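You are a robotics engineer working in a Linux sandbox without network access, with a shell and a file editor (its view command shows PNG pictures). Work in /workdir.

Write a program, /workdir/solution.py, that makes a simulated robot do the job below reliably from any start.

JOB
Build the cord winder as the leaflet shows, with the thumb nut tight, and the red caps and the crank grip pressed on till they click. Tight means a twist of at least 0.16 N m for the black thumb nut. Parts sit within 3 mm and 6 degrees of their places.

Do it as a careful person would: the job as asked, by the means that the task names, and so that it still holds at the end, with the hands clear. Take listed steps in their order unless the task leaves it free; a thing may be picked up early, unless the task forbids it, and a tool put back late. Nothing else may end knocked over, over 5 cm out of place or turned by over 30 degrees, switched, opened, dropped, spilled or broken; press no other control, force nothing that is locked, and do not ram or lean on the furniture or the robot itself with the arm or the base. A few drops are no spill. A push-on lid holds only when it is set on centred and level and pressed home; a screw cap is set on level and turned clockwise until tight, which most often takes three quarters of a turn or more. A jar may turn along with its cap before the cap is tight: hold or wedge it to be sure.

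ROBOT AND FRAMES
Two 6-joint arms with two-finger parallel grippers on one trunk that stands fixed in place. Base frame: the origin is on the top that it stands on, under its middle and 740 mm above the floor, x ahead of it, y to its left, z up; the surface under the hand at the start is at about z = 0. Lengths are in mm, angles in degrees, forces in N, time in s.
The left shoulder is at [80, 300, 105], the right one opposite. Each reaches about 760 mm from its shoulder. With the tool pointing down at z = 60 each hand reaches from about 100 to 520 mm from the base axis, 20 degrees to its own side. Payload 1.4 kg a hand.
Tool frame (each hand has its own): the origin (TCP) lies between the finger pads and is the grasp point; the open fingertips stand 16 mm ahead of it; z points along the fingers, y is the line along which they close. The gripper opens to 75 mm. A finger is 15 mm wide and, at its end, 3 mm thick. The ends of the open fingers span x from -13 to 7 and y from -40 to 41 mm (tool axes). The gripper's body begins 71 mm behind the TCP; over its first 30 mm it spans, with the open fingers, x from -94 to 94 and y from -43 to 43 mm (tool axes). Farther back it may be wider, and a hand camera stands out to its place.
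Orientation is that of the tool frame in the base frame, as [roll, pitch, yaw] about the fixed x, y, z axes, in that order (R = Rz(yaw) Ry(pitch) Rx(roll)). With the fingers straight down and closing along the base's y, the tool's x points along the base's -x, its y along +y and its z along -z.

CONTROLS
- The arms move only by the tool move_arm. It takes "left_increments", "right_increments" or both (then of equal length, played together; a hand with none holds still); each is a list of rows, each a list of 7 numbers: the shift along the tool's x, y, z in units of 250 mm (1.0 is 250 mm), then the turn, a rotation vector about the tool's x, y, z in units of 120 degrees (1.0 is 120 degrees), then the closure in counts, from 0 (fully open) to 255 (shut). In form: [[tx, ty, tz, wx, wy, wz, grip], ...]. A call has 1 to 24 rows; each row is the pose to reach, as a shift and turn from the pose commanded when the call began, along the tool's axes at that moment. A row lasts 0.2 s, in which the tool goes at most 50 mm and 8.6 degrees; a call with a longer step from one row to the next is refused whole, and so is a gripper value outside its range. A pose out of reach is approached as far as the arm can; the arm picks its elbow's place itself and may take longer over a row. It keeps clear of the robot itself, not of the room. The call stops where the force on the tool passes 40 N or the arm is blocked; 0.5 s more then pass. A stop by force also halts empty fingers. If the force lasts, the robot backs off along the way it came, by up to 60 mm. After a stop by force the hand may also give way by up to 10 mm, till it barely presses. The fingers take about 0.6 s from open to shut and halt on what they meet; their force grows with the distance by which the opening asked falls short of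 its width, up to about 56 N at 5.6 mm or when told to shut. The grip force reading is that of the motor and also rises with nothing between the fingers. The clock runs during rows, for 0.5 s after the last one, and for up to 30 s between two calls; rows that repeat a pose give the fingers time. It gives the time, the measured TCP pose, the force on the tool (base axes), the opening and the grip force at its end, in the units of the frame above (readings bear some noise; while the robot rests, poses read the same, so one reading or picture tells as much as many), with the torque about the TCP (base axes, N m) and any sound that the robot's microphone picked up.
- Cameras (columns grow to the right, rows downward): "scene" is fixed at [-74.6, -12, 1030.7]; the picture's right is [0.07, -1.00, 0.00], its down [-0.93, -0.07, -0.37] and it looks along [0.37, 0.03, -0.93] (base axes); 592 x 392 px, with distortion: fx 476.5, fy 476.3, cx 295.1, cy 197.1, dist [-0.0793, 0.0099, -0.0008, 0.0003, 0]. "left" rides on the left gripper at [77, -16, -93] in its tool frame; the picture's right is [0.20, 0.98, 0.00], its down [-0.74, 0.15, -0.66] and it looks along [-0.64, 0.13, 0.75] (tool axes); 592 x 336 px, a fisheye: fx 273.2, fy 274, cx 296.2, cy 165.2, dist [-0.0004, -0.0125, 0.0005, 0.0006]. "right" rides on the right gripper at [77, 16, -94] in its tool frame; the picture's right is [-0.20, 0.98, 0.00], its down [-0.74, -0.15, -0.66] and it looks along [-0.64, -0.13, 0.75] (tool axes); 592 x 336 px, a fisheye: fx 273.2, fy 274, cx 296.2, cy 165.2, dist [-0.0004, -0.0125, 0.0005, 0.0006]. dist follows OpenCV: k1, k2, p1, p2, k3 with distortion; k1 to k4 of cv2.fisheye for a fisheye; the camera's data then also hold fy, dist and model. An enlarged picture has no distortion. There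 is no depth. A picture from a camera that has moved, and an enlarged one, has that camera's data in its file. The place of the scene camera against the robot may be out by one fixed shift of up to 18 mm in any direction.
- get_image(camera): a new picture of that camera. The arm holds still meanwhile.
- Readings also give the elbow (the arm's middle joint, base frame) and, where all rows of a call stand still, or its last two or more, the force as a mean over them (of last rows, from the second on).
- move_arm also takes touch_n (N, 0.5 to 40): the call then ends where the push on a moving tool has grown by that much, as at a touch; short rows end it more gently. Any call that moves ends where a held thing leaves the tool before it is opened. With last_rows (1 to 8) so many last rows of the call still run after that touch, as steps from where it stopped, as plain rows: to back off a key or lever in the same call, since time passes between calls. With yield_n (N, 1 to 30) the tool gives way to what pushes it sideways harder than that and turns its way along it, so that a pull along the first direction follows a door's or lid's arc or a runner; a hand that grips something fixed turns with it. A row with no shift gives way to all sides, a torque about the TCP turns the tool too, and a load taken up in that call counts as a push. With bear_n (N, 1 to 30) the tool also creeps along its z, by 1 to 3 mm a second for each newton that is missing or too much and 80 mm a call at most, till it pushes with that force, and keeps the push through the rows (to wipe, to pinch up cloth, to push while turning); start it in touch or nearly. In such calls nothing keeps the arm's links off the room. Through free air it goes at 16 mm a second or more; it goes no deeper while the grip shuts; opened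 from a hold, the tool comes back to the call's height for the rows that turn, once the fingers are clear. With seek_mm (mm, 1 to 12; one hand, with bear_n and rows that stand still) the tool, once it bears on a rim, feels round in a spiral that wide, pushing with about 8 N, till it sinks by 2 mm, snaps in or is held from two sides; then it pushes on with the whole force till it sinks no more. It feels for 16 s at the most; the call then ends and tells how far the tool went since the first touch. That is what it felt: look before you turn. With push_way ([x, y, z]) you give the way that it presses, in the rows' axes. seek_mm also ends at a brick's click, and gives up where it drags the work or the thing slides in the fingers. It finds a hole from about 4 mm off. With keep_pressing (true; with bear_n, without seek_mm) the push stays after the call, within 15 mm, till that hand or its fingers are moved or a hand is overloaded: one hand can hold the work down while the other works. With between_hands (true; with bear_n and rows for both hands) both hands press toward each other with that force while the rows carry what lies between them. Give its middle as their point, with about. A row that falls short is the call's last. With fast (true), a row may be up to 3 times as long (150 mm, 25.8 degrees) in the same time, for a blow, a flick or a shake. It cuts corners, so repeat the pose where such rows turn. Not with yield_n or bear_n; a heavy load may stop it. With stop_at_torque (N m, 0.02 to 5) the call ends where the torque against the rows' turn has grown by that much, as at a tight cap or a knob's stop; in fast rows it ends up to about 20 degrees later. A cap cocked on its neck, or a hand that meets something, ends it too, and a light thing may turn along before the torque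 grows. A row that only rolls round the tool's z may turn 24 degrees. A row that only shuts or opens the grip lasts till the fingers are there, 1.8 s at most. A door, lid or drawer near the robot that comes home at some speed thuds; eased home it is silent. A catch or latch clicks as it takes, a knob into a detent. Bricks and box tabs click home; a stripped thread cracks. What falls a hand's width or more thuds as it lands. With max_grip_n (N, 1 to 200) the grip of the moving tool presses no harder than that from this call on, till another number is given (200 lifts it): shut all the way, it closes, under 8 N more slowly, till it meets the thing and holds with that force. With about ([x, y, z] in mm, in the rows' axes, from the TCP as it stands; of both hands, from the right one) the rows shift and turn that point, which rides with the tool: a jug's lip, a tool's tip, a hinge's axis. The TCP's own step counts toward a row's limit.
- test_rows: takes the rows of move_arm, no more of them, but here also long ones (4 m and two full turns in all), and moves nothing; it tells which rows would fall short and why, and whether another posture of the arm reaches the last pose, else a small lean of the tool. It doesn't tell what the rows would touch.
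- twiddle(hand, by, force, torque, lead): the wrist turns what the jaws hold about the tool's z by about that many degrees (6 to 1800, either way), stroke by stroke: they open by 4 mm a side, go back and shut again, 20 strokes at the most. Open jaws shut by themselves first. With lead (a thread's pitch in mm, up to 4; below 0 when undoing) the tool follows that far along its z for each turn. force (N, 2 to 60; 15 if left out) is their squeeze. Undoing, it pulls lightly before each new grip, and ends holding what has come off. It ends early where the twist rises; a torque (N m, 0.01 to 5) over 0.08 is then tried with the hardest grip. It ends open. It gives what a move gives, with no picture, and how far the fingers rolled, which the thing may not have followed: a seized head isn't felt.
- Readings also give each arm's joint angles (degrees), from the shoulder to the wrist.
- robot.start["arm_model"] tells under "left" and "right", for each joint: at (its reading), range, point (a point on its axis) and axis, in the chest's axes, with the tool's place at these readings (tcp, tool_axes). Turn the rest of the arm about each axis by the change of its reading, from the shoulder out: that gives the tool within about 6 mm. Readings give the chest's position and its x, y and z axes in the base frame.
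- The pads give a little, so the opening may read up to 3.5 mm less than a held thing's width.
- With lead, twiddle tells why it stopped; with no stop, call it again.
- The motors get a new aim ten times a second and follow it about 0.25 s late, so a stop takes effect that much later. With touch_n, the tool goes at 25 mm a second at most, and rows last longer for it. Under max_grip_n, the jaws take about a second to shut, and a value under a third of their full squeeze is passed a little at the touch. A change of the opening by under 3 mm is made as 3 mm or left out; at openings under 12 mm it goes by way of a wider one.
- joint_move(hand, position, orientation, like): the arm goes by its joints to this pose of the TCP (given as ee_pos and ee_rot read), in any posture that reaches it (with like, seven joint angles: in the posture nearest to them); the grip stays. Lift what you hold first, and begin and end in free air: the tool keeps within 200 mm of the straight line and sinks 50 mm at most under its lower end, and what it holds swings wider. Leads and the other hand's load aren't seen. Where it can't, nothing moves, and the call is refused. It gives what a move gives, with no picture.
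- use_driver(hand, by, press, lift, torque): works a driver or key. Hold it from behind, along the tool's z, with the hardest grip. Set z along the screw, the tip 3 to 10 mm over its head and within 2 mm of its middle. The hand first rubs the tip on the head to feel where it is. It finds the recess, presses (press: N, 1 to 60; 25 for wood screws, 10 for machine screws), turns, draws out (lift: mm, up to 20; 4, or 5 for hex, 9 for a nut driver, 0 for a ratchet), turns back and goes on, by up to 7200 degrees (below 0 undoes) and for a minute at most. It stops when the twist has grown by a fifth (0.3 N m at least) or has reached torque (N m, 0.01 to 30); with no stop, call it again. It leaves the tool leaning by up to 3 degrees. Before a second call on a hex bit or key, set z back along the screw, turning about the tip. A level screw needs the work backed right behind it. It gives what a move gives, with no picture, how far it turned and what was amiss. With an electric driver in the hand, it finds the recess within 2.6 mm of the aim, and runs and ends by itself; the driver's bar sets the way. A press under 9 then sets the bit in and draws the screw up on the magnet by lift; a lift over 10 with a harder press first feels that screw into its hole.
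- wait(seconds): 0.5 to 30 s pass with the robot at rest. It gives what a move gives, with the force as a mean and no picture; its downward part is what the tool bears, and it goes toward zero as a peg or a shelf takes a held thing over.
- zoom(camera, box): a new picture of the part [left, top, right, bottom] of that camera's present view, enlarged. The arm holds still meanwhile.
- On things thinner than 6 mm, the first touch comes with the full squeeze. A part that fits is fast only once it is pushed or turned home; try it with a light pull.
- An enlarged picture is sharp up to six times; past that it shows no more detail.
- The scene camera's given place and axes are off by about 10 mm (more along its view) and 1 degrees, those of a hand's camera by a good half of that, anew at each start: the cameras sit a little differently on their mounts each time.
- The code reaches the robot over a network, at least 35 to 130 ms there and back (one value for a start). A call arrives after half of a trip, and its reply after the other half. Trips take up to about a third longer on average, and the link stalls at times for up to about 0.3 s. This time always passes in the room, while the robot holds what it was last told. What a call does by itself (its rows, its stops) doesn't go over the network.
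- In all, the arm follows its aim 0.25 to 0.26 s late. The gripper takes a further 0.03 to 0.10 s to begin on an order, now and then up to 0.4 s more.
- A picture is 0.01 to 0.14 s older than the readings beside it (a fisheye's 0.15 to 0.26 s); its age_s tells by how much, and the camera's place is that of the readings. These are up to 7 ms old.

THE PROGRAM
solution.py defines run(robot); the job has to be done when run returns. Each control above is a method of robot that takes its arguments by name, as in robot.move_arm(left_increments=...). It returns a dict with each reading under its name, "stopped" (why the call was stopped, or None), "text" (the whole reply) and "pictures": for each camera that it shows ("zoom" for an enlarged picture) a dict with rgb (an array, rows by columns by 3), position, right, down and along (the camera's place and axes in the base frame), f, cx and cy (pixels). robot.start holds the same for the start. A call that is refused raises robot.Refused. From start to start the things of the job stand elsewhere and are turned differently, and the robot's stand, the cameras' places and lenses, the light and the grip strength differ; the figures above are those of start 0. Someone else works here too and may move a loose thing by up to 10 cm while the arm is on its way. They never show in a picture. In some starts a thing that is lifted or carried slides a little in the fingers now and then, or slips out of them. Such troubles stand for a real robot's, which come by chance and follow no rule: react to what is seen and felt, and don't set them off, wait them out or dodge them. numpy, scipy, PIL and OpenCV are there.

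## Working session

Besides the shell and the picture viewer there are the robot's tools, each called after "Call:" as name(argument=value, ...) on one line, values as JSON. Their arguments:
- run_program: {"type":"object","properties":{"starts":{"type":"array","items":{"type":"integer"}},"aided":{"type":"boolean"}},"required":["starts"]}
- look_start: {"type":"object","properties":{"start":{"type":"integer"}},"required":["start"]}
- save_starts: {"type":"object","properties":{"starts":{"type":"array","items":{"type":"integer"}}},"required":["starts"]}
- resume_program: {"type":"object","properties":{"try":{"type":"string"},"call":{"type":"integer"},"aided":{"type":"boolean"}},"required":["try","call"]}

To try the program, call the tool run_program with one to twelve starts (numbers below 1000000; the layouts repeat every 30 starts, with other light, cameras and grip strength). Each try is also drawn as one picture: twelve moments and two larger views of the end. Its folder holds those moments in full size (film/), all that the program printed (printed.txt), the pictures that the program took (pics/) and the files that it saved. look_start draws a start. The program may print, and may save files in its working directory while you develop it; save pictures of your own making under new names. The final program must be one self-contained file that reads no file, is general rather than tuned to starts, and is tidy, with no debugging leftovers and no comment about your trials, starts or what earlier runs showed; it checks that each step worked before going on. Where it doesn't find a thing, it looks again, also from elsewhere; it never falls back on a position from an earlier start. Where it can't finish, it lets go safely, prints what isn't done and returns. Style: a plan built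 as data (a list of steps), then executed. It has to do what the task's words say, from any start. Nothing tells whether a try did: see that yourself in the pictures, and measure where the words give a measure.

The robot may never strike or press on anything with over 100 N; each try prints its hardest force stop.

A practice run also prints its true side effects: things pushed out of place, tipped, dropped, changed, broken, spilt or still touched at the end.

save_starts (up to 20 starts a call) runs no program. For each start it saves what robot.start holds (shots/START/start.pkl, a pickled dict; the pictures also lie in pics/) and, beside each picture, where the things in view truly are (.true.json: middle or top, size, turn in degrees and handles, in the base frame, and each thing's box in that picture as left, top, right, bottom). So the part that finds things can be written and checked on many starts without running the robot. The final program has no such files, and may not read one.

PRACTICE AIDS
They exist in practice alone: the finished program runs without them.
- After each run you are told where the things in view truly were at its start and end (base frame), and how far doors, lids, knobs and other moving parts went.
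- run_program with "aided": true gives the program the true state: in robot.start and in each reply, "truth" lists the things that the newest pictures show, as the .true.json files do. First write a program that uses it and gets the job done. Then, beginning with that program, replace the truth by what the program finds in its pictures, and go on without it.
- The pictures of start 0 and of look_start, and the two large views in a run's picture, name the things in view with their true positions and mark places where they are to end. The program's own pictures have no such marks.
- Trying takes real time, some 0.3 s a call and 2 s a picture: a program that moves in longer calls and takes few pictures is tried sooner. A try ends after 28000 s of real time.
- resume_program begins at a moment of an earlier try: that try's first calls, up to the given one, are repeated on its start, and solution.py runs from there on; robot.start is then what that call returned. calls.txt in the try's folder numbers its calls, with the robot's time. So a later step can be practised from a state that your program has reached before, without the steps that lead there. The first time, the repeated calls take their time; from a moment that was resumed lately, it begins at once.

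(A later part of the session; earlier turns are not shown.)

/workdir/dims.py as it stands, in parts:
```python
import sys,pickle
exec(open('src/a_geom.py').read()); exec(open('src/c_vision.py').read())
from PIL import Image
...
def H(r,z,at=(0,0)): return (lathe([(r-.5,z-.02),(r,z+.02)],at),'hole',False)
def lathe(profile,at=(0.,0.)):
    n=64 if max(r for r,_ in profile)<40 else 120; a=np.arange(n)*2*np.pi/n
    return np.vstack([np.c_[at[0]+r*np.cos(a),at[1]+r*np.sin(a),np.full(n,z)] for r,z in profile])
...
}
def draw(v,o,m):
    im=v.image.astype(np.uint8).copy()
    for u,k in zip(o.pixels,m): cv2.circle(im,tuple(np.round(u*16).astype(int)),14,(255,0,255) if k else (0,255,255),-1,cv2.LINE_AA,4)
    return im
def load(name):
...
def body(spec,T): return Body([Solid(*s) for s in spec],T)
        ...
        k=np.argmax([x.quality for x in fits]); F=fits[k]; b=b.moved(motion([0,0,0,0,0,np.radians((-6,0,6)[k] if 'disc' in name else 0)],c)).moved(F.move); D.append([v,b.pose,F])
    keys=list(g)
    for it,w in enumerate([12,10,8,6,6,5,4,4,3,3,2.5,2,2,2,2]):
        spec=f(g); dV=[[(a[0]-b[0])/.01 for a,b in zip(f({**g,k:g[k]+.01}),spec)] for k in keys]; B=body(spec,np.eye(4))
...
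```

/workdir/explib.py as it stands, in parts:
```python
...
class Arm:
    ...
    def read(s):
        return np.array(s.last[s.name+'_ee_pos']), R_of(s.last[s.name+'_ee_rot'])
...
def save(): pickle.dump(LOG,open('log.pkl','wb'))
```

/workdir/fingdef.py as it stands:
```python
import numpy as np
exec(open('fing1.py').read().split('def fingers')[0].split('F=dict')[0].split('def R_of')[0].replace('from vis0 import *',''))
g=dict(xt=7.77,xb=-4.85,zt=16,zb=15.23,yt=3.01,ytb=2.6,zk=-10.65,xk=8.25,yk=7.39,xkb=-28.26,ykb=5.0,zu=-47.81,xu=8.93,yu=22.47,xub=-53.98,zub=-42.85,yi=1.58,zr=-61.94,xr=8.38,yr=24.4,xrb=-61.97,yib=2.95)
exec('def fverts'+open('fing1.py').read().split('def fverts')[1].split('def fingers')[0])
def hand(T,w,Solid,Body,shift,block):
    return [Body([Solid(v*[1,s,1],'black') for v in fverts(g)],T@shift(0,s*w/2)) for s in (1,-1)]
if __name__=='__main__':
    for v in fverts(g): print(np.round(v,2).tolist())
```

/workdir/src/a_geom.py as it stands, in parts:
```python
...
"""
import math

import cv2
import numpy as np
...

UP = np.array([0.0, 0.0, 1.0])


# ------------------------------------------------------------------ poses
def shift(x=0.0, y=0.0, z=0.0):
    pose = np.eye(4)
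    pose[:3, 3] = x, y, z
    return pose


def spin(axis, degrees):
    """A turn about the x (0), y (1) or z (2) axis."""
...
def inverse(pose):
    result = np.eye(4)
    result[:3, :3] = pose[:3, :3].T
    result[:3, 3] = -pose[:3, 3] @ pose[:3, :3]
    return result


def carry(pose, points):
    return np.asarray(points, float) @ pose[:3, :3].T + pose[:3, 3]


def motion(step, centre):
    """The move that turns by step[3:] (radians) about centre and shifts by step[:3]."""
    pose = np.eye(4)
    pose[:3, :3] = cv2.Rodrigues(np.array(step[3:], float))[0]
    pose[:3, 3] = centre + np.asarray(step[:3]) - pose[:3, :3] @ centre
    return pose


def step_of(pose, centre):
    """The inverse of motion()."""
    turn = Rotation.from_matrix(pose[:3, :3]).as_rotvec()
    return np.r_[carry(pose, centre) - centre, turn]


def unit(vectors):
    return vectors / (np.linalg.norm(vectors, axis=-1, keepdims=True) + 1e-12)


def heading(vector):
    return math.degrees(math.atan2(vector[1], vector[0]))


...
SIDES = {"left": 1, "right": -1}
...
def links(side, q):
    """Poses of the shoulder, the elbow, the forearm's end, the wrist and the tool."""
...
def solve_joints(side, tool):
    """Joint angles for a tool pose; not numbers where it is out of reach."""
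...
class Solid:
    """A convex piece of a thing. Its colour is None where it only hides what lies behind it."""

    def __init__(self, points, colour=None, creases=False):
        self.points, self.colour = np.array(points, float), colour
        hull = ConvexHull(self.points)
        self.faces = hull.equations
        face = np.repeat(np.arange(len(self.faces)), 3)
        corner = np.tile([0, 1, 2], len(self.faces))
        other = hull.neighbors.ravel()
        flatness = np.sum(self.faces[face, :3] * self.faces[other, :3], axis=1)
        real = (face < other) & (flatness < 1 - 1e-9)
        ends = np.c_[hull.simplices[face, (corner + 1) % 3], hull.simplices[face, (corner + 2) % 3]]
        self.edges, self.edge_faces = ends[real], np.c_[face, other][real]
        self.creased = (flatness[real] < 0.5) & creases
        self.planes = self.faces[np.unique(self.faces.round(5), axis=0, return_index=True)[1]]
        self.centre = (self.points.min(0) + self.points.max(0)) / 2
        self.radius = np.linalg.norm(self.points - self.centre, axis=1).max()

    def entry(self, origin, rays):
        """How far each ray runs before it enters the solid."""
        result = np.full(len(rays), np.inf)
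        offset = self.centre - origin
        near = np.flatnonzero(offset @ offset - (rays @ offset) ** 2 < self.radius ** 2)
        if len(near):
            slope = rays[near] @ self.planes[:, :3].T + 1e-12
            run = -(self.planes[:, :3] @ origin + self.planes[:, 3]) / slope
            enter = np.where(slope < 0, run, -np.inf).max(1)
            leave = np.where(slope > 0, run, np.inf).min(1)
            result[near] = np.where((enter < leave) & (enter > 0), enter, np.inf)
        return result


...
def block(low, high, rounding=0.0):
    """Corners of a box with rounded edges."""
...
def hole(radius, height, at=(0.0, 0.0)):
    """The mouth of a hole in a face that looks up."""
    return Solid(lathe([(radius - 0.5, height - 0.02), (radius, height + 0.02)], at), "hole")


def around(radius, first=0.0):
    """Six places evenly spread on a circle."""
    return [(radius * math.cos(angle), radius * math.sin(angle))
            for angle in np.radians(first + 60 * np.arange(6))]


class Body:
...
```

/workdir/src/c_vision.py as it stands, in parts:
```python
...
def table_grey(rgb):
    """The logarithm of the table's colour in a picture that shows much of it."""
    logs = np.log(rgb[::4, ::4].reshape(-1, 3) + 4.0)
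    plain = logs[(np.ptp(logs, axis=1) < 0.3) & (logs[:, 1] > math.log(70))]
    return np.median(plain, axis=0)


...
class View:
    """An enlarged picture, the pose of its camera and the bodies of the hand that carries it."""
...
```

View /workdir/tmp/a.png

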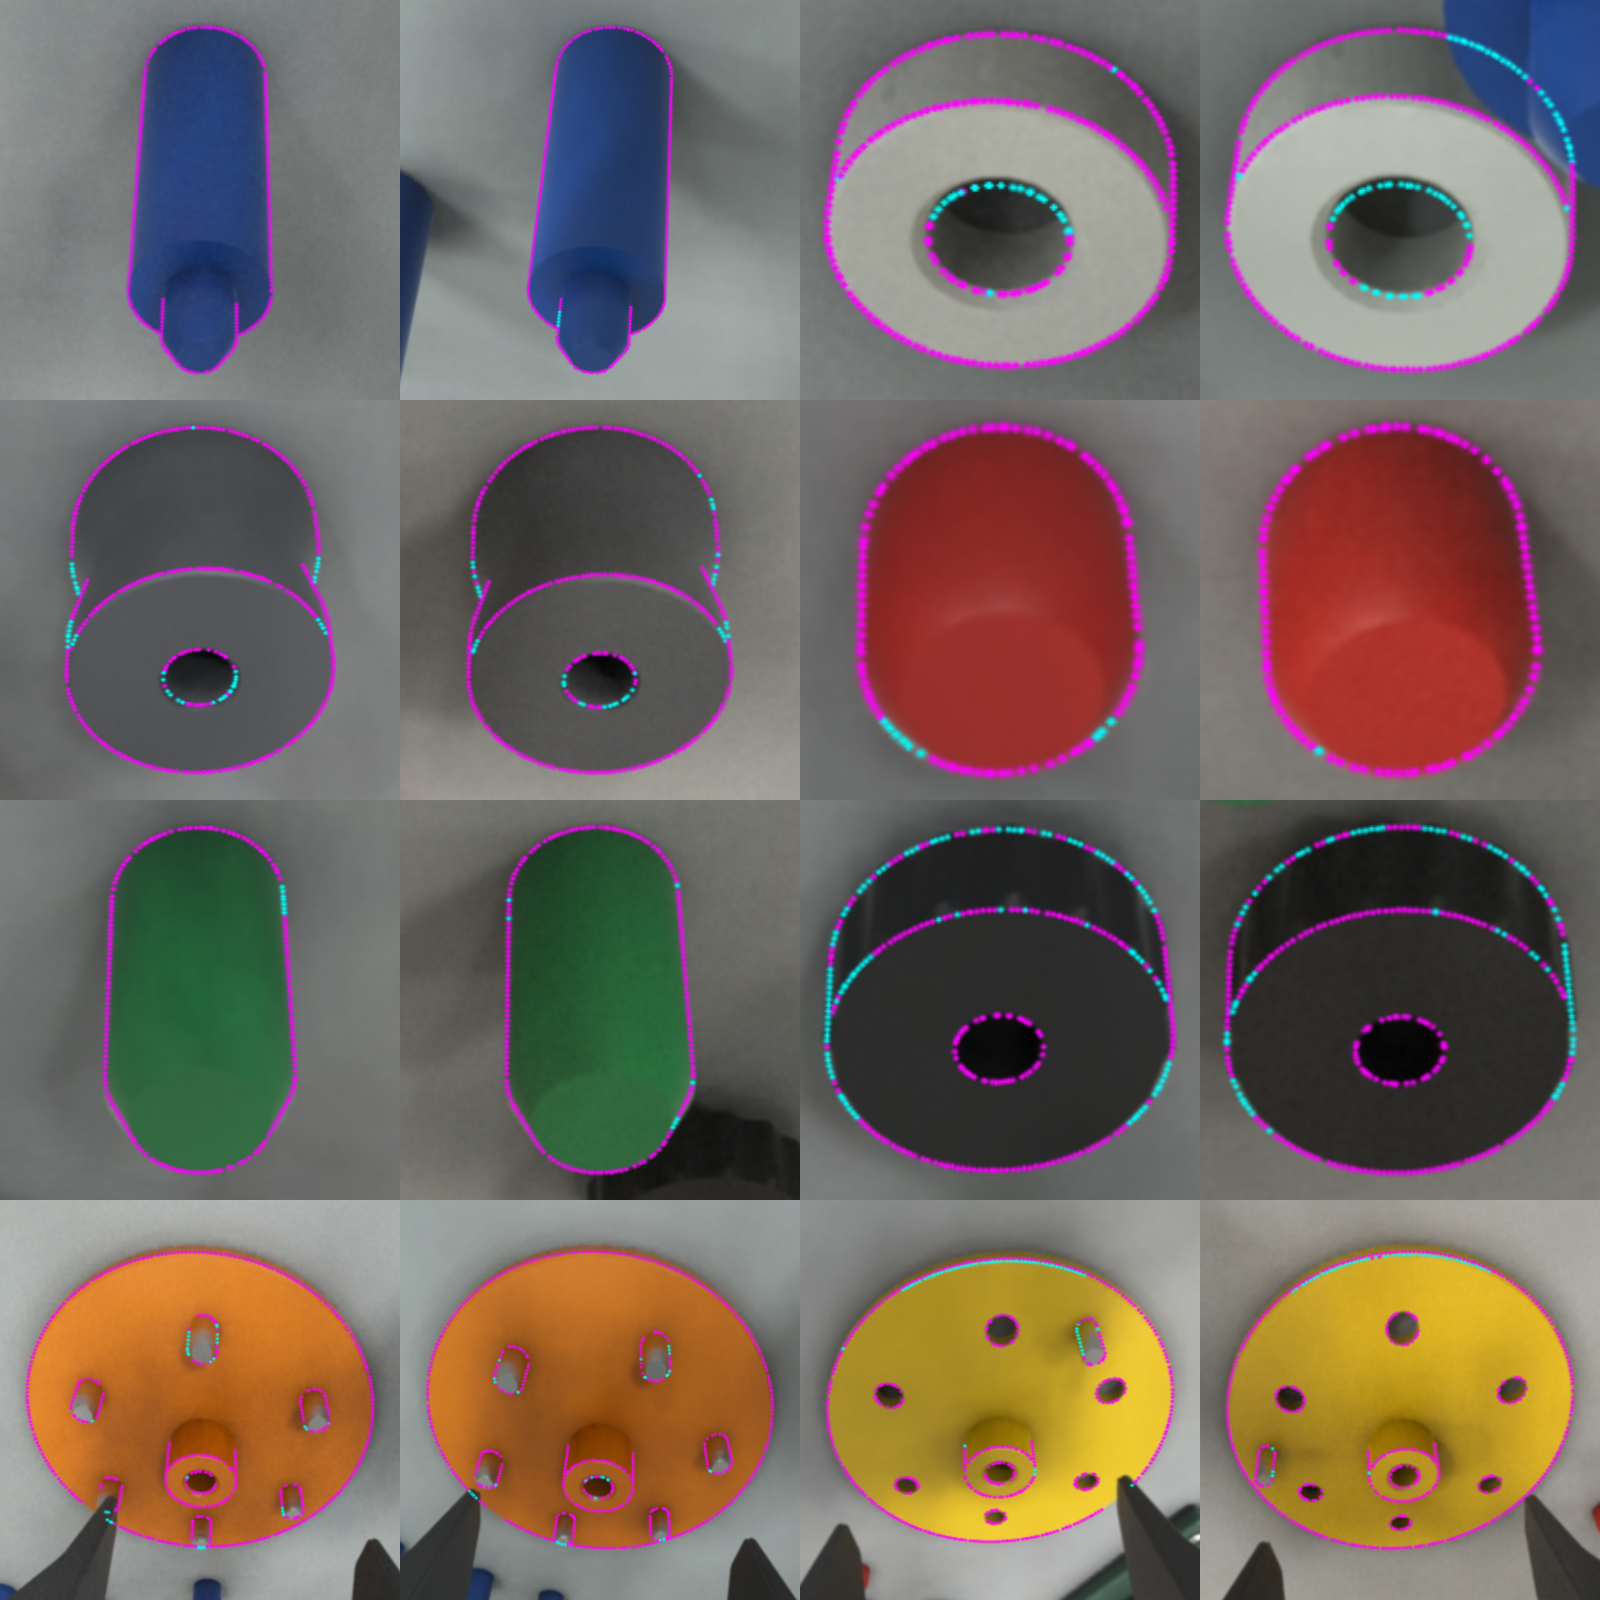

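```bash
cd /workdir && python3 - <<'E'
s=open('dims.py').read()
a=s.index("SH={"); b=s.index("def draw")
s=s[:a]+'''def cyl(r,z0,z1,b): return [(r-b,z0),(r,z0+b),(r,z1-b),(r-b,z1)]
def top(r,z,col): return (lathe([(r-.5,z-.02),(r,z+.01)]),col+'top',False)
SH={
'blue peg':(dict(b=.6,h=50.2,tr=5.1,tz=58.5,tt=3),lambda g:[(lathe(cyl(10,0,g['h'],g['b'])),'blue',False),(lathe([(g['tr'],45),(g['tr'],g['tz']),(g['tt'],62)]),'blue',False)]),
'white ring':(dict(b=.6,t=14.6),lambda g:[(lathe(cyl(15,0,10,g['b'])),'white',False)]),
'grey roller':(dict(b=.6,w=15,z=6,hr=5),lambda g:[(lathe([(17-g['b'],0),(17,g['b']),(17,g['z']),(g['w'],15.01)]),'grey',False),(lathe([(g['w'],14.99),(17,30-g['z']),(17,30-g['b']),(17-g['b'],30)]),'grey',False),H(g['hr'],30)]),
'red cap':(dict(b=.5,z=13,r=6.8),lambda g:[(lathe([(9-g['b'],0),(9,g['b']),(9,g['z']),(g['r'],16)]),'red',False)]),
'green crank grip':(dict(b=.5,z=34,r=8),lambda g:[(lathe([(11-g['b'],0),(11,g['b']),(11,g['z']),(g['r'],40)]),'green',False)]),
'black thumb nut':(dict(z=6,r=17,hr=4.4),lambda g:[(lathe(cyl(g['r'],g['z'],18,.4)),'black',False),H(g['hr'],18)]),
'orange disc':(dict(t=8,hub=15,hr=6.6,R=52,sr=5,sz=23.5,st=3.5,sc=2),lambda g:[(lathe(cyl(75,0,g['t'],.7)),'orange',False),(lathe([(g['hub'],2),(g['hub'],31.3),(g['hub']-.7,32)]),'orange',False),H(g['hr'],32)]+[(lathe([(g['sr'],2),(g['sr'],g['sz']-g['sc']),(g['st'],g['sz'])],a),'steel',False) for a in around(g['R'],30)]),
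'yellow disc':(dict(t=8,hub=15,hr=6.6,R=52,pr=5.7,cr=3.6,cz=26.5,C=61),lambda g:[(lathe(cyl(75,0,g['t'],.7)),'yellow',False),(lathe([(g['hub'],2),(g['hub'],27.3),(g['hub']-.7,28)]),'yellow',False),H(g['hr'],28)]+[H(g['pr'],g['t'],a) for a in around(g['R'],30)]+[(lathe([(g['cr'],2),(g['cr'],g['cz']-1),(g['cr']-.8,g['cz'])],(-g['C'],0)),'steel',False)]),
}
'''+s[b:]
s=s.replace("enumerate([12,10,8,6,6,5,4,4,3,3,2.5,2,2,2,2])","enumerate([4,4,3,3,2.5,2,2,2,2,2,2])").replace("    keys=list(g)","    D=[d for d in D if d[2].quality>.4]; keys=list(g)")
open('dims.py','w').write(s)
E
python3 dims.py; python3 -c "
import pickle, numpy as np
from PIL import Image
L=pickle.load(open('runs/005_start0/log.pkl','rb')); M=pickle.load(open('runs/005_start7/log.pkl','rb'))
c=[L[21]['pic']['rgb'][130:270,130:430],M[21]['pic']['rgb'][130:270,130:430],L[49]['pic']['rgb'][150:290,200:500],L[56]['pic']['rgb'][150:290,120:420]]
im=np.vstack([np.hstack(c[:2]),np.hstack(c[2:])])[::-1,::-1]
Image.fromarray(im).resize((1500,700),Image.BICUBIC).save('tmp/b.png')"
```

```text
blue peg {'b': -0.13, 'h': 49.68, 'tr': 5.07, 'tz': 58.36, 'tt': 3.02} sd [0.06 0.09 0.04 0.09 0.08] q [0.41 0.4  0.4  0.24 0.37 0.38 0.36 0.29] lean [3.94 3.32 4.5  3.24 1.8  1.72 1.77 1.03] med 0.61
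white ring {'b': 1.93, 't': 14.6} sd [0.09 0.58] q [0.87 0.71 0.77 0.8  0.61] lean [6.41 9.19 8.51 8.54 9.12] med 0.23
grey roller {'b': 0.21, 'w': 14.95, 'z': 6.91, 'hr': 5.15} sd [0.03 0.04 0.12 0.02] q [0.83 0.8  0.75 0.87 0.84 0.83 0.85] lean [2.83 2.4  3.1  2.77 3.31 2.67 3.46] med 0.27
red cap {'b': 0.31, 'z': 12.37, 'r': 6.83} sd [0.22 0.21 0.16] q [0.95 0.94 0.94 0.96 0.95 0.92 0.85] lean [2.26 3.24 1.23 2.26 3.15 1.35 1.9 ] med 0.16
green crank grip {'b': 0.17, 'z': 32.52, 'r': 7.94} sd [0.04 0.1  0.06] q [0.8  0.84 0.89 0.83 0.79 0.88] lean [3.04 2.91 3.58 3.04 2.57 2.96] med 0.23
black thumb nut {'z': 5.82, 'r': 16.73, 'hr': 4.23} sd [0.11 0.14 0.04] q [0.65 0.67 0.61 0.69 0.68 0.55] lean [3.77 2.44 2.39 2.72 3.12 7.09] med 0.37
orange disc {'t': 8.41, 'hub': 14.88, 'hr': 6.5, 'R': 52.92, 'sr': 5.05, 'sz': 23.27, 'st': 3.17, 'sc': 3.63} sd [0.16 0.05 0.07 0.04 0.04 0.31 0.22 0.32] q [0.71 0.86 0.72] lean [3.13 3.97 2.19] med 0.25
yellow disc {'t': 7.96, 'hub': 15.07, 'hr': 6.18, 'R': 52.12, 'pr': 5.68, 'cr': 3.41, 'cz': 26.49, 'C': 60.62} sd [0.08 0.04 0.06 0.03 0.02 0.05 0.21 0.06] q [0.87 0.88 0.96 0.88 0.88 0.94] lean [2.36 2.56 2.35 2.43 2.92 2.75] med 0.12
```

View /workdir/tmp/b.png

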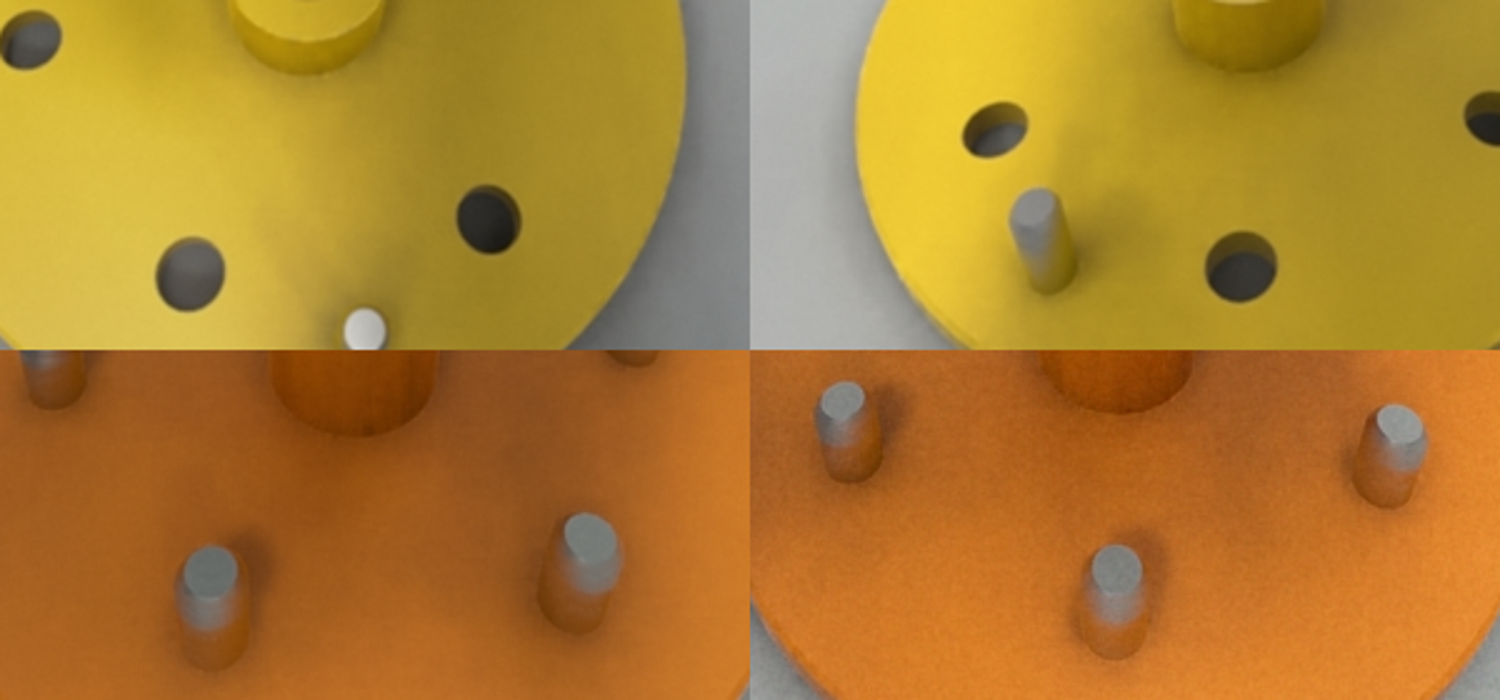

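```bash
cd /workdir && python3 - <<'E'
s=open('src/a_geom.py').read()
s=s.replace('''    """A convex piece of a thing. Its colour is None where it only hides what lies behind it."""

    def __init__(self, points, colour=None, creases=False):''','''    """A convex piece of a thing.

    Its colour is None where it only hides what lies behind it; rim is the height of an edge that
    shows even where it isn't on the outline.
    """

    def __init__(self, points, colour=None, rim=np.nan):''')
s=s.replace("self.creased = (flatness[real] < 0.5) & creases","self.creased = np.all(self.points[self.edges, 2] == rim, axis=1)")
s=s.replace('''    def entry(self, origin, rays):''','''    @cached_property
    def cloud(self):
        """Points some 5 mm apart that stand for the solid where clearances are reckoned."""
        low, high = self.points.min(0), self.points.max(0)
        axes = [np.linspace(a, b, int((b - a) / 5) + 2) for a, b in zip(low, high)]
        grid = np.stack(np.meshgrid(*axes), axis=-1).reshape(-1, 3)
        depth = grid @ self.planes[:, :3].T + self.planes[:, 3]
        onto = grid - self.planes[depth.argmax(1), :3] * depth.max(1)[:, None]
        points = np.vstack([self.points, onto[np.abs(depth.max(1)) < 3]])
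        return points[np.unique(np.round(points / 4), axis=0, return_index=True)[1]]

    def distance(self, points):
        """At least how far the nearest of the points is; negative where one lies inside."""
        spans = np.linalg.norm(points - self.centre, axis=1) - self.radius
        near = points[spans < FAR]
        return min(FAR, (near @ self.planes[:, :3].T + self.planes[:, 3]).max(1).min()) if len(near) else FAR

    def entry(self, origin, rays):''')
s=s.replace("import math\n","import math\nfrom functools import cached_property\n").replace("UP = np.array([0.0, 0.0, 1.0])\n","UP = np.array([0.0, 0.0, 1.0])\nFAR = 30.0\n")
s+='''
    def cloud(self):
        return carry(self.pose, np.vstack([solid.cloud for solid in self.solids]))
'''
open('src/a_geom.py','w').write(s)
E
cat > src/b_shapes.py <<'E'


# ------------------------------------------------------------------ the things of the job

SHAFT, SHAFT_TOP = (0.0, 55.7), 142.5
PINS, PIN_TOP = [(21.1, -85.9), (-21.1, -85.9)], 88.0
STUDS, STUD_TOP = around(52.0, 30), 23.5
CRANK, CRANK_TOP = (-60.6, 0.0), 26.5

PLATE = [
    Solid(block((-65, -131, 0), (65, 131, 15), 3), "plate"),
    Solid(block((-42, -106, 5), (42, -66, 47.5), 3), "plate"),
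    Solid(lathe([(16, 8), (16, 20)], SHAFT), "plate"),
    Solid(lathe([(6, 10), (6, 128), (5.3, 129)], SHAFT), "steel"),
    Solid(lathe([(3.9, 110), (3.9, SHAFT_TOP - 1), (3.2, SHAFT_TOP)], SHAFT), "steel"),
    *[Solid(lathe([(4, 35), (4, PIN_TOP - 1), (3.3, PIN_TOP)], at), "steel") for at in PINS],
    *[Solid(lathe([(4.5, 15), (4, 16.1), (2.2, 17.3)], (x, y)), "steel")
      for x in (-54.5, 54.5) for y in (-120.5, 120.5)],
]


def disc(colour, hub_top):
    return [Solid(lathe([(74.3, 0), (75, 0.7), (75, 7.3), (74.3, 8)]), colour),
            Solid(lathe([(15, 2), (15, hub_top - 0.7), (14.3, hub_top)]), colour), hole(6.4, hub_top)]


class Kind:
    """A kind of loose part. It stands on z = 0 and is gripped where it is width wide, with the
    fingertips at the height tips."""

    def __init__(self, name, count, width, tips, solids):
        self.name, self.count, self.width, self.tips, self.solids = name, count, width, tips, solids
        corners = np.vstack([solid.points for solid in solids])
        self.radius, self.height = np.hypot(*corners[:, :2].T).max(), corners[:, 2].max()
        self.colour = solids[0].colour


ROLLER = Kind("grey roller", 2, 34, 10, [
    Solid(lathe([(16.8, 0), (17, 0.2), (17, 6.7), (15, 15.01)]), "grey"),
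    Solid(lathe([(15, 14.99), (17, 23.3), (17, 29.8), (16.8, 30)]), "grey", rim=29.8), hole(5.1, 30)])
CAP = Kind("red cap", 2, 18, 3, [Solid(lathe([(8.7, 0), (9, 0.3), (9, 12.4), (6.8, 16)]), "red")])
RING = Kind("white ring", 2, 30, 1.5, [
    Solid(lathe([(14.3, 0), (15, 0.7), (15, 9.3), (14.8, 9.8), (14.3, 10)]), "white", rim=9.8), hole(6.6, 10)])
PEG = Kind("blue peg", 6, 20, 26, [
    Solid(lathe([(10, 0), (10, 50)]), "blue"), Solid(lathe([(5.1, 45), (5.1, 58.5), (3.05, 62)]), "blue")])
NUT = Kind("black thumb nut", 1, 34, 5, [
    Solid(lathe([(16.8, 6), (17, 18)]), "black", rim=18), Solid(lathe([(10, 0), (10, 7)]), "black"), hole(4.3, 18)])
GRIP = Kind("green crank grip", 1, 22, 12, [Solid(lathe([(10.8, 0), (11, 0.2), (11, 33), (8, 40)]), "green")])
ORANGE = Kind("orange disc", 1, 30, 12, disc("orange", 32) + [
    Solid(lathe([(5, 2), (5, STUD_TOP - 3.3), (3.4, STUD_TOP)], at), "steel") for at in STUDS])
YELLOW = Kind("yellow disc", 1, 30, 11, disc("yellow", 28) + [hole(5.7, 8, at) for at in STUDS] + [
    Solid(lathe([(3.6, 2), (3.6, CRANK_TOP - 0.8), (3, CRANK_TOP)], CRANK), "steel")])
KINDS = [ORANGE, YELLOW, PEG, GRIP, CAP, NUT, ROLLER, RING]


# ------------------------------------------------------------------ the hands

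# Cross-sections of the finger on the +y side, from its tip to its root.
FINGER_SECTIONS = np.array([
    [(7.77, 0, 16), (7.77, 3.01, 16), (-4.85, 0, 15.23), (-4.85, 2.6, 15.23)],
    [(8.25, 0.6, -10.65), (8.25, 7.39, -10.65), (-28.26, 1.12, -10.65), (-28.26, 5, -10.65)],
    [(8.93, 1.44, -47.81), (8.93, 22.47, -47.81), (-53.98, 2.48, -42.85), (-53.98, 8, -42.85)],
    [(8.38, 1.76, -61.94), (8.38, 24.4, -61.94), (-61.97, 3.28, -61.94), (-61.97, 20.4, -61.94)]])
FINGERS = {side: [Solid(FINGER_SECTIONS[k:k + 2].reshape(-1, 3) * [1, side, 1], "black" if k < 2 else None)
                  for k in range(3)] + [Solid(block((-94, side * 12 - 13, -80), (9, side * 12 + 13, -57)))]
           for side in (1, -1)}
PALM = [Solid(block((-95, -46, -97), (9, 46, -62))), Solid(block((-95, -30, -200), (-13, 30, -95), 12))]
WRIST_MOTOR = Solid(block((-45, -35, -33), (98, 35, 110), 15))
FULL_OPENING = 75.0


def fingers(tool, opening):
    return [Body(FINGERS[side], tool @ shift(y=side * opening / 2)) for side in (1, -1)]


def camera_solids(mount):
    """The camera at its place on the hand, and the bar that holds it."""
    case = carry(mount, block((-16, -16, -34), (16, 16, 3)))
    bar = np.vstack([carry(mount, block((-9, -9, -34), (9, 9, -20))), block((-20, -10, -144), (-10, 10, -126))])
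    return [Solid(case), Solid(bar)]
E
cat > src/d_arm.py <<'E'


# ------------------------------------------------------------------ one arm

# How far each joint trails its command while it slides (degrees).
JOINT_LAG = np.array([0.15, 0.4, 0.4, 0.3, 0.3, 0.25])
# How far the arm's calibration may go: its stand (shift, turn), joints 2 to 6 and the hand (shift, turn).
CALIBRATION_SPREAD = np.array([60, 60, 3, 20, 3, 3, 3, 3, 3, 2, 2, 2, 0.5, 0.5, 0.5])


class Trouble(Exception):
    """A step didn't work out; the text says what was seen or felt."""


class Arm:
    """Moves one arm in the working frame and takes pictures with its camera."""

    def __init__(self, robot, name):
        self.robot, self.name, self.side = robot, name, SIDES[name]
        self.reply, self.lens = robot.start, robot.start["pictures"][name]
        self.aim = self.reading()
        self.bias, self.grip, self.heard = np.zeros(6), 0, ""
        camera = shift(*self.lens["position"])
        axes = np.array([self.lens[axis] for axis in ("right", "down", "along")]).T
        camera[:3, :3] = Rotation.from_matrix(axes).as_matrix()
        self.set_mount(inverse(self.aim) @ camera)
        self.grey = table_grey(self.lens["rgb"])
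        self.set_calibration(np.zeros(len(CALIBRATION_SPREAD)))
        self.load = None

    def set_mount(self, mount):
        self.mount, self.solids = mount, PALM + camera_solids(mount)

    def set_calibration(self, values):
        self.calibration = values
        self.stand = inverse(shift(*values[:3]) @ spin(2, values[3]))
        self.offsets = np.r_[0, values[4:9]]
        self.hand = motion(np.r_[values[9:12], np.radians(values[12:15])], np.zeros(3))

    def reading(self):
        pose = shift(*self.reply[self.name + "_ee_pos"])
        pose[:3, :3] = Rotation.from_euler("xyz", self.reply[self.name + "_ee_rot"], degrees=True).as_matrix()
        return pose

    @property
    def joints(self):
        return solve_joints(self.side, self.reading())

    @property
    def opening(self):
        return self.reply[self.name + "_width"]

    @property
    def tool(self):
        return self.tool_at(self.joints)

    def tool_at(self, q):
        return self.stand @ links(self.side, q + self.offsets)[-1] @ self.hand

    def joints_for(self, tool):
        return solve_joints(self.side, inverse(self.stand) @ tool @ inverse(self.hand)) - self.offsets

    def bearing_to(self, point):
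        """The direction in which the arm points when it reaches for the point."""
        return heading(point[:2] - carry(self.stand, (60, 300 * self.side, 0))[:2])

    def command(self, path, **options):
        """Sends the joint angles of the path as rows; tells whether it ran to its end."""
        poses = [links(self.side, q)[-1] for q in path]
        self.heard = ""
        for first in range(0, len(poses), 24):
            steps = [step_of(inverse(self.aim) @ pose, np.zeros(3)) for pose in poses[first:first + 24]]
            rows = [[*(step[:3] / 250).tolist(), *(np.degrees(step[3:]) / 120).tolist(), self.grip] for step in steps]
            self.reply = self.robot.move_arm(**{self.name + "_increments": rows}, **options)
            self.heard += self.reply["text"]
            self.aim = poses[first:first + 24][-1]
            if self.reply["stopped"]:
                self.aim, self.bias = self.reading(), np.zeros(6)
                return False
        return True

    def follow(self, waypoints, pace=30.0, free=True, **options):
        """Goes through joint waypoints by at most pace mm a row, making up for the joints' lag."""
        start = self.joints
        path, last, sliding = [], solve_joints(self.side, self.aim), np.zeros(6)
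        for before, q in zip([start] + waypoints, waypoints):
            sliding = np.clip((q - before) / 0.25, -1, 1)
            goal = q + self.bias + JOINT_LAG * sliding
            path += self.between(last, goal, pace)
            last = goal
        done = self.command(path + [last], **options)
        if done and free:
            moved = np.abs(waypoints[-1] - ([start] + waypoints)[-2]) > 0.8
            self.bias += np.where(moved, 0.4, 0.15) * np.clip(waypoints[-1] - self.joints, -1.5, 1.5)
        return done

    def between(self, first, last, pace):
        """Evenly spaced joint angles after first and up to last, no row longer than pace."""
        count = 1
        while True:
            path = [first + (last - first) * k / count for k in range(count + 1)]
            poses = [links(self.side, q)[-1] for q in path]
            steps = np.array([step_of(inverse(a) @ b, np.zeros(3)) for a, b in zip(poses, poses[1:])])
            longest = max(np.linalg.norm(steps[:, :3], axis=1).max() / pace,
                          np.degrees(np.linalg.norm(steps[:, 3:], axis=1).max()) / min(8.0, 2 + pace / 4))
            if longest <= 1:
                return path[1:]
            count = max(count + 1, int(count * longest))

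    def line(self, goal, pace=10.0, free=True, **options):
        """Takes the tool straight to the goal."""
        start = self.tool
        step = step_of(goal @ inverse(start), start[:3, 3])
        count = int(max(np.linalg.norm(step[:3]) / 25, np.degrees(np.linalg.norm(step[3:])) / 8)) + 1
        waypoints = [self.joints_for(motion(step * k / count, start[:3, 3]) @ start) for k in range(1, count + 1)]
        if min(map(joint_room, waypoints)) < -3:
            raise Trouble(f"the {self.name} arm can't reach that far")
        return self.follow(waypoints, pace, free, **options)

    def settle(self, goal, within, tries=4):
        """Goes to the goal and corrects till the tool is within so many mm of it."""
        for _ in range(tries):
            self.line(goal)
            if np.linalg.norm(self.tool[:3, 3] - goal[:3, 3]) < within:
                return

    def set_opening(self, opening, **options):
        self.grip = int(round(255 * (1 - np.clip(opening / FULL_OPENING, 0, 1))))
        self.command([solve_joints(self.side, self.aim)] * 2, **options)

    def pixels(self, points):
        """Where points of the working frame lie in the camera's plain picture."""
        local = carry(inverse(self.tool @ self.mount), np.atleast_2d(points))
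        angle = np.minimum(np.arctan2(np.hypot(local[:, 0], local[:, 1]), local[:, 2]), 1.3)
        bent = angle * (1 + np.polyval([*self.lens["dist"][::-1], 0], angle ** 2))
        flat = unit(local[:, :2]) * bent[:, None]
        return flat * [self.lens["f"], self.lens["fy"]] + [self.lens["cx"], self.lens["cy"]]

    def view(self, box):
        """An enlarged picture of the box."""
        reply = self.robot.zoom(camera=self.name, box=[float(edge) for edge in box])
        tool = self.tool
        hand = fingers(tool, self.opening) + [Body(PALM, tool)]
        return View(reply["pictures"]["zoom"], tool @ self.mount, hand, self.grey)

    def view_of(self, points, margin=8.0):
        """An enlarged picture that takes in the points, as far as the camera sees them."""
        size = np.array(self.lens["rgb"].shape[1::-1])
        pixels = np.clip(self.pixels(points), 0, size)
        low, high = pixels.min(0), pixels.max(0)
        half = np.clip((high - low).max() / 2 + margin, 45, size[1] / 2)
        middle = np.clip((low + high) / 2, half, size - half)
        return self.view(np.r_[middle - half, middle + half])

    def calibrate_camera(self):
        """Finds the camera's place on the hand from pictures of the fingers at two openings."""
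        views = []
        for opening in (FULL_OPENING, FULL_OPENING / 2):
            self.set_opening(opening)
            views.append(self.view((150, 70, 440, 336)))
        self.grey = table_grey(views[0].image)
        for view in views:
            view.grey = self.grey
        tool, shots = self.tool, []
        for view in views:
            to_last = views[-1].camera @ inverse(view.camera)
            view.camera = views[-1].camera
            shots.append((view, [body.moved(to_last) for body in view.hand[:2]], []))
        fit = Fit(shots, views[-1].camera[:3, 3], [8, 8, 8, 0.5, 0.5, 0.5], (60, 45, 30, 20, 14, 10, 7))
        if fit.quality < 0.5:
            raise Trouble(f"the {self.name} camera doesn't show the fingers where they should be")
        self.set_mount(inverse(fit.move @ tool) @ tool @ self.mount)
        return fit
E
cat > dev.py <<'E'
import glob,pickle,json,sys,time
for _f in sorted(glob.glob('/workdir/src/*.py')): exec(compile(open(_f).read(),_f,'exec'))
from PIL import Image
np.set_printoptions(precision=2,suppress=True,linewidth=200)
def draw(v,o=None,m=None,size=None):
    im=np.clip(v.image,0,255).astype(np.uint8).copy()
    if o is not None:
        for k,u in enumerate(o.pixels): cv2.circle(im,tuple(np.round(u*16).astype(int)),14,(255,0,255) if m is None or m[k] else (0,255,255),-1,cv2.LINE_AA,4)
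    im=im[::-1,::-1].copy()
    return im if size is None else cv2.resize(im,(size,size),interpolation=cv2.INTER_AREA)
def drawfit(F,shots,size=None):
    out=[];k=0
    for (v,_,_),o in zip(shots,F.outlines): out.append(draw(v,o,F.matched[k:k+len(o.pixels)],size)); k+=len(o.pixels)
    return out
def sheet(ims,cols=4,path='/workdir/tmp/a.png'):
    ims=list(ims)
    while len(ims)%cols: ims.append(ims[0]*0)
    Image.fromarray(np.vstack([np.hstack(ims[k:k+cols]) for k in range(0,len(ims),cols)])).save(path)
class Fake:
    def __init__(s,start): s.start=pickle.load(open(f'/workdir/shots/{start}/start.pkl','rb')); s.queue=[]
    def move_arm(s,**k): return s.queue[0]['read']
    def zoom(s,**k): return {'pictures':{'zoom':s.queue.pop(0)['pic']}}
E
cat > t1.py <<'E'
exec(open('dev.py').read())
for s in (7,1,2,3,4,5,0):
    L=[e for e in pickle.load(open(f'runs/{"006" if s else "005"}_start{s}/log.pkl','rb')) if e['kind']=='pic' and e['tag']=='fing']
    for h in SIDES:
        r=Fake(s); r.queue=[e for e in L if e['hand']==h][:2]; a=Arm(r,h); a.command=lambda *x,**k: setattr(a,'reply',r.queue[0]['read']); m0=a.mount; t=time.time()
        F=a.calibrate_camera(); d=step_of(a.mount@inverse(m0),m0[:3,3]); print(s,h,d[:3],np.degrees(d[3:]),'%.2f %.2fs'%(F.quality,time.time()-t),np.exp(a.grey))
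E
python3 t1.py; python3 fing1.py | tail -14 | cut -c1-70
```

```text
7 left [-9.84  2.71 16.03] [-0.11 -0.37 -0.21] 0.84 0.09s [150.2  158.59 154.03]
7 right [ 0.11 -1.93 -3.52] [-0.17 -0.63 -0.52] 0.81 0.07s [171.16 167.75 159.77]
1 left [ 7.85  1.03 -4.35] [ 0.77 -0.49 -0.42] 0.81 0.08s [140.27 144.22 141.21]
1 right [-0.35 -0.03  1.4 ] [-0.7  -0.51  0.32] 0.82 0.08s [145.08 145.41 140.82]
2 left [-1.45 -3.08  5.03] [ 0.41 -0.65  0.  ] 0.86 0.07s [173.64 173.94 165.38]
2 right [1.33 0.18 2.86] [-0.22 -0.43 -0.3 ] 0.84 0.07s [167.07 166.4  161.19]
3 left [ 11.68   2.39 -10.71] [0.01 0.03 0.41] 0.80 0.08s [163.12 161.66 153.8 ]
3 right [ 9.04 -0.06 -5.32] [-0.02 -0.31  0.03] 0.82 0.07s [132.73 130.96 126.05]
4 left [-3.67  1.44  3.02] [-0.26 -0.21  0.22] 0.84 0.07s [151.74 154.23 150.39]
4 right [ 6.97 -0.09 -0.54] [ 0.45 -0.88  0.58] 0.83 0.08s [142.19 140.91 133.93]
5 left [ 4.93  6.33 -1.34] [-0.33 -0.09 -0.19] 0.84 0.08s [153.25 150.5  143.62]
5 right [10.56 -0.44 -4.37] [ 0.56 -0.58 -0.2 ] 0.82 0.07s [143.87 150.74 146.48]
0 left [-1.04 -4.49  4.96] [-0.17 -0.12  0.49] 0.87 0.08s [167.1  171.67 166.97]
0 right [ 1.03 -2.73  6.5 ] [ 0.02 -0.4  -0.1 ] 0.84 0.07s [155.48 156.76 155.83]
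7 left [-9.83  2.56 15.68] [-0.11 -0.39 -0.18] cam frame [ 0.53 -2.66 
7 right [ 0.27 -1.65 -3.56] [-0.08 -0.67 -0.46] cam frame [-1.66  2.39
1 left [ 7.66  1.16 -4.65] [ 0.74 -0.44 -0.44] cam frame [ 2.69 -2.42 
1 right [-0.31 -0.03  1.29] [-0.71 -0.49  0.33] cam frame [ 0.04 -0.62
2 left [-1.6  -3.03  4.67] [ 0.39 -0.63 -0.08] cam frame [-3.29 -2.35 
2 right [1.18 0.11 2.84] [-0.25 -0.42 -0.23] cam frame [-0.13 -2.75  1
3 left [ 11.86   2.07 -10.24] [ 0.01 -0.04  0.38] cam frame [  4.42  -
3 right [ 8.86  0.25 -5.22] [-0.04 -0.3   0.06] cam frame [-1.55 -3.15
4 left [-3.71  1.16  2.87] [-0.19 -0.18  0.22] cam frame [0.38 1.04 4.
4 right [ 7.13  0.03 -0.72] [ 0.45 -0.8   0.57] cam frame [-1.42 -4.8 
5 left [ 4.75  6.26 -0.94] [-0.32 -0.13 -0.22] cam frame [ 7.09 -1.93 
5 right [10.5  -0.59 -4.32] [ 0.52 -0.53 -0.17] cam frame [-2.72 -4.8 
0 left [-0.88 -4.46  4.9 ] [-0.16 -0.08  0.49] cam frame [-4.55 -3.25 
0 right [ 0.83 -2.79  6.45] [-0.03 -0.36 -0.13] cam frame [-2.9  -4.42
```

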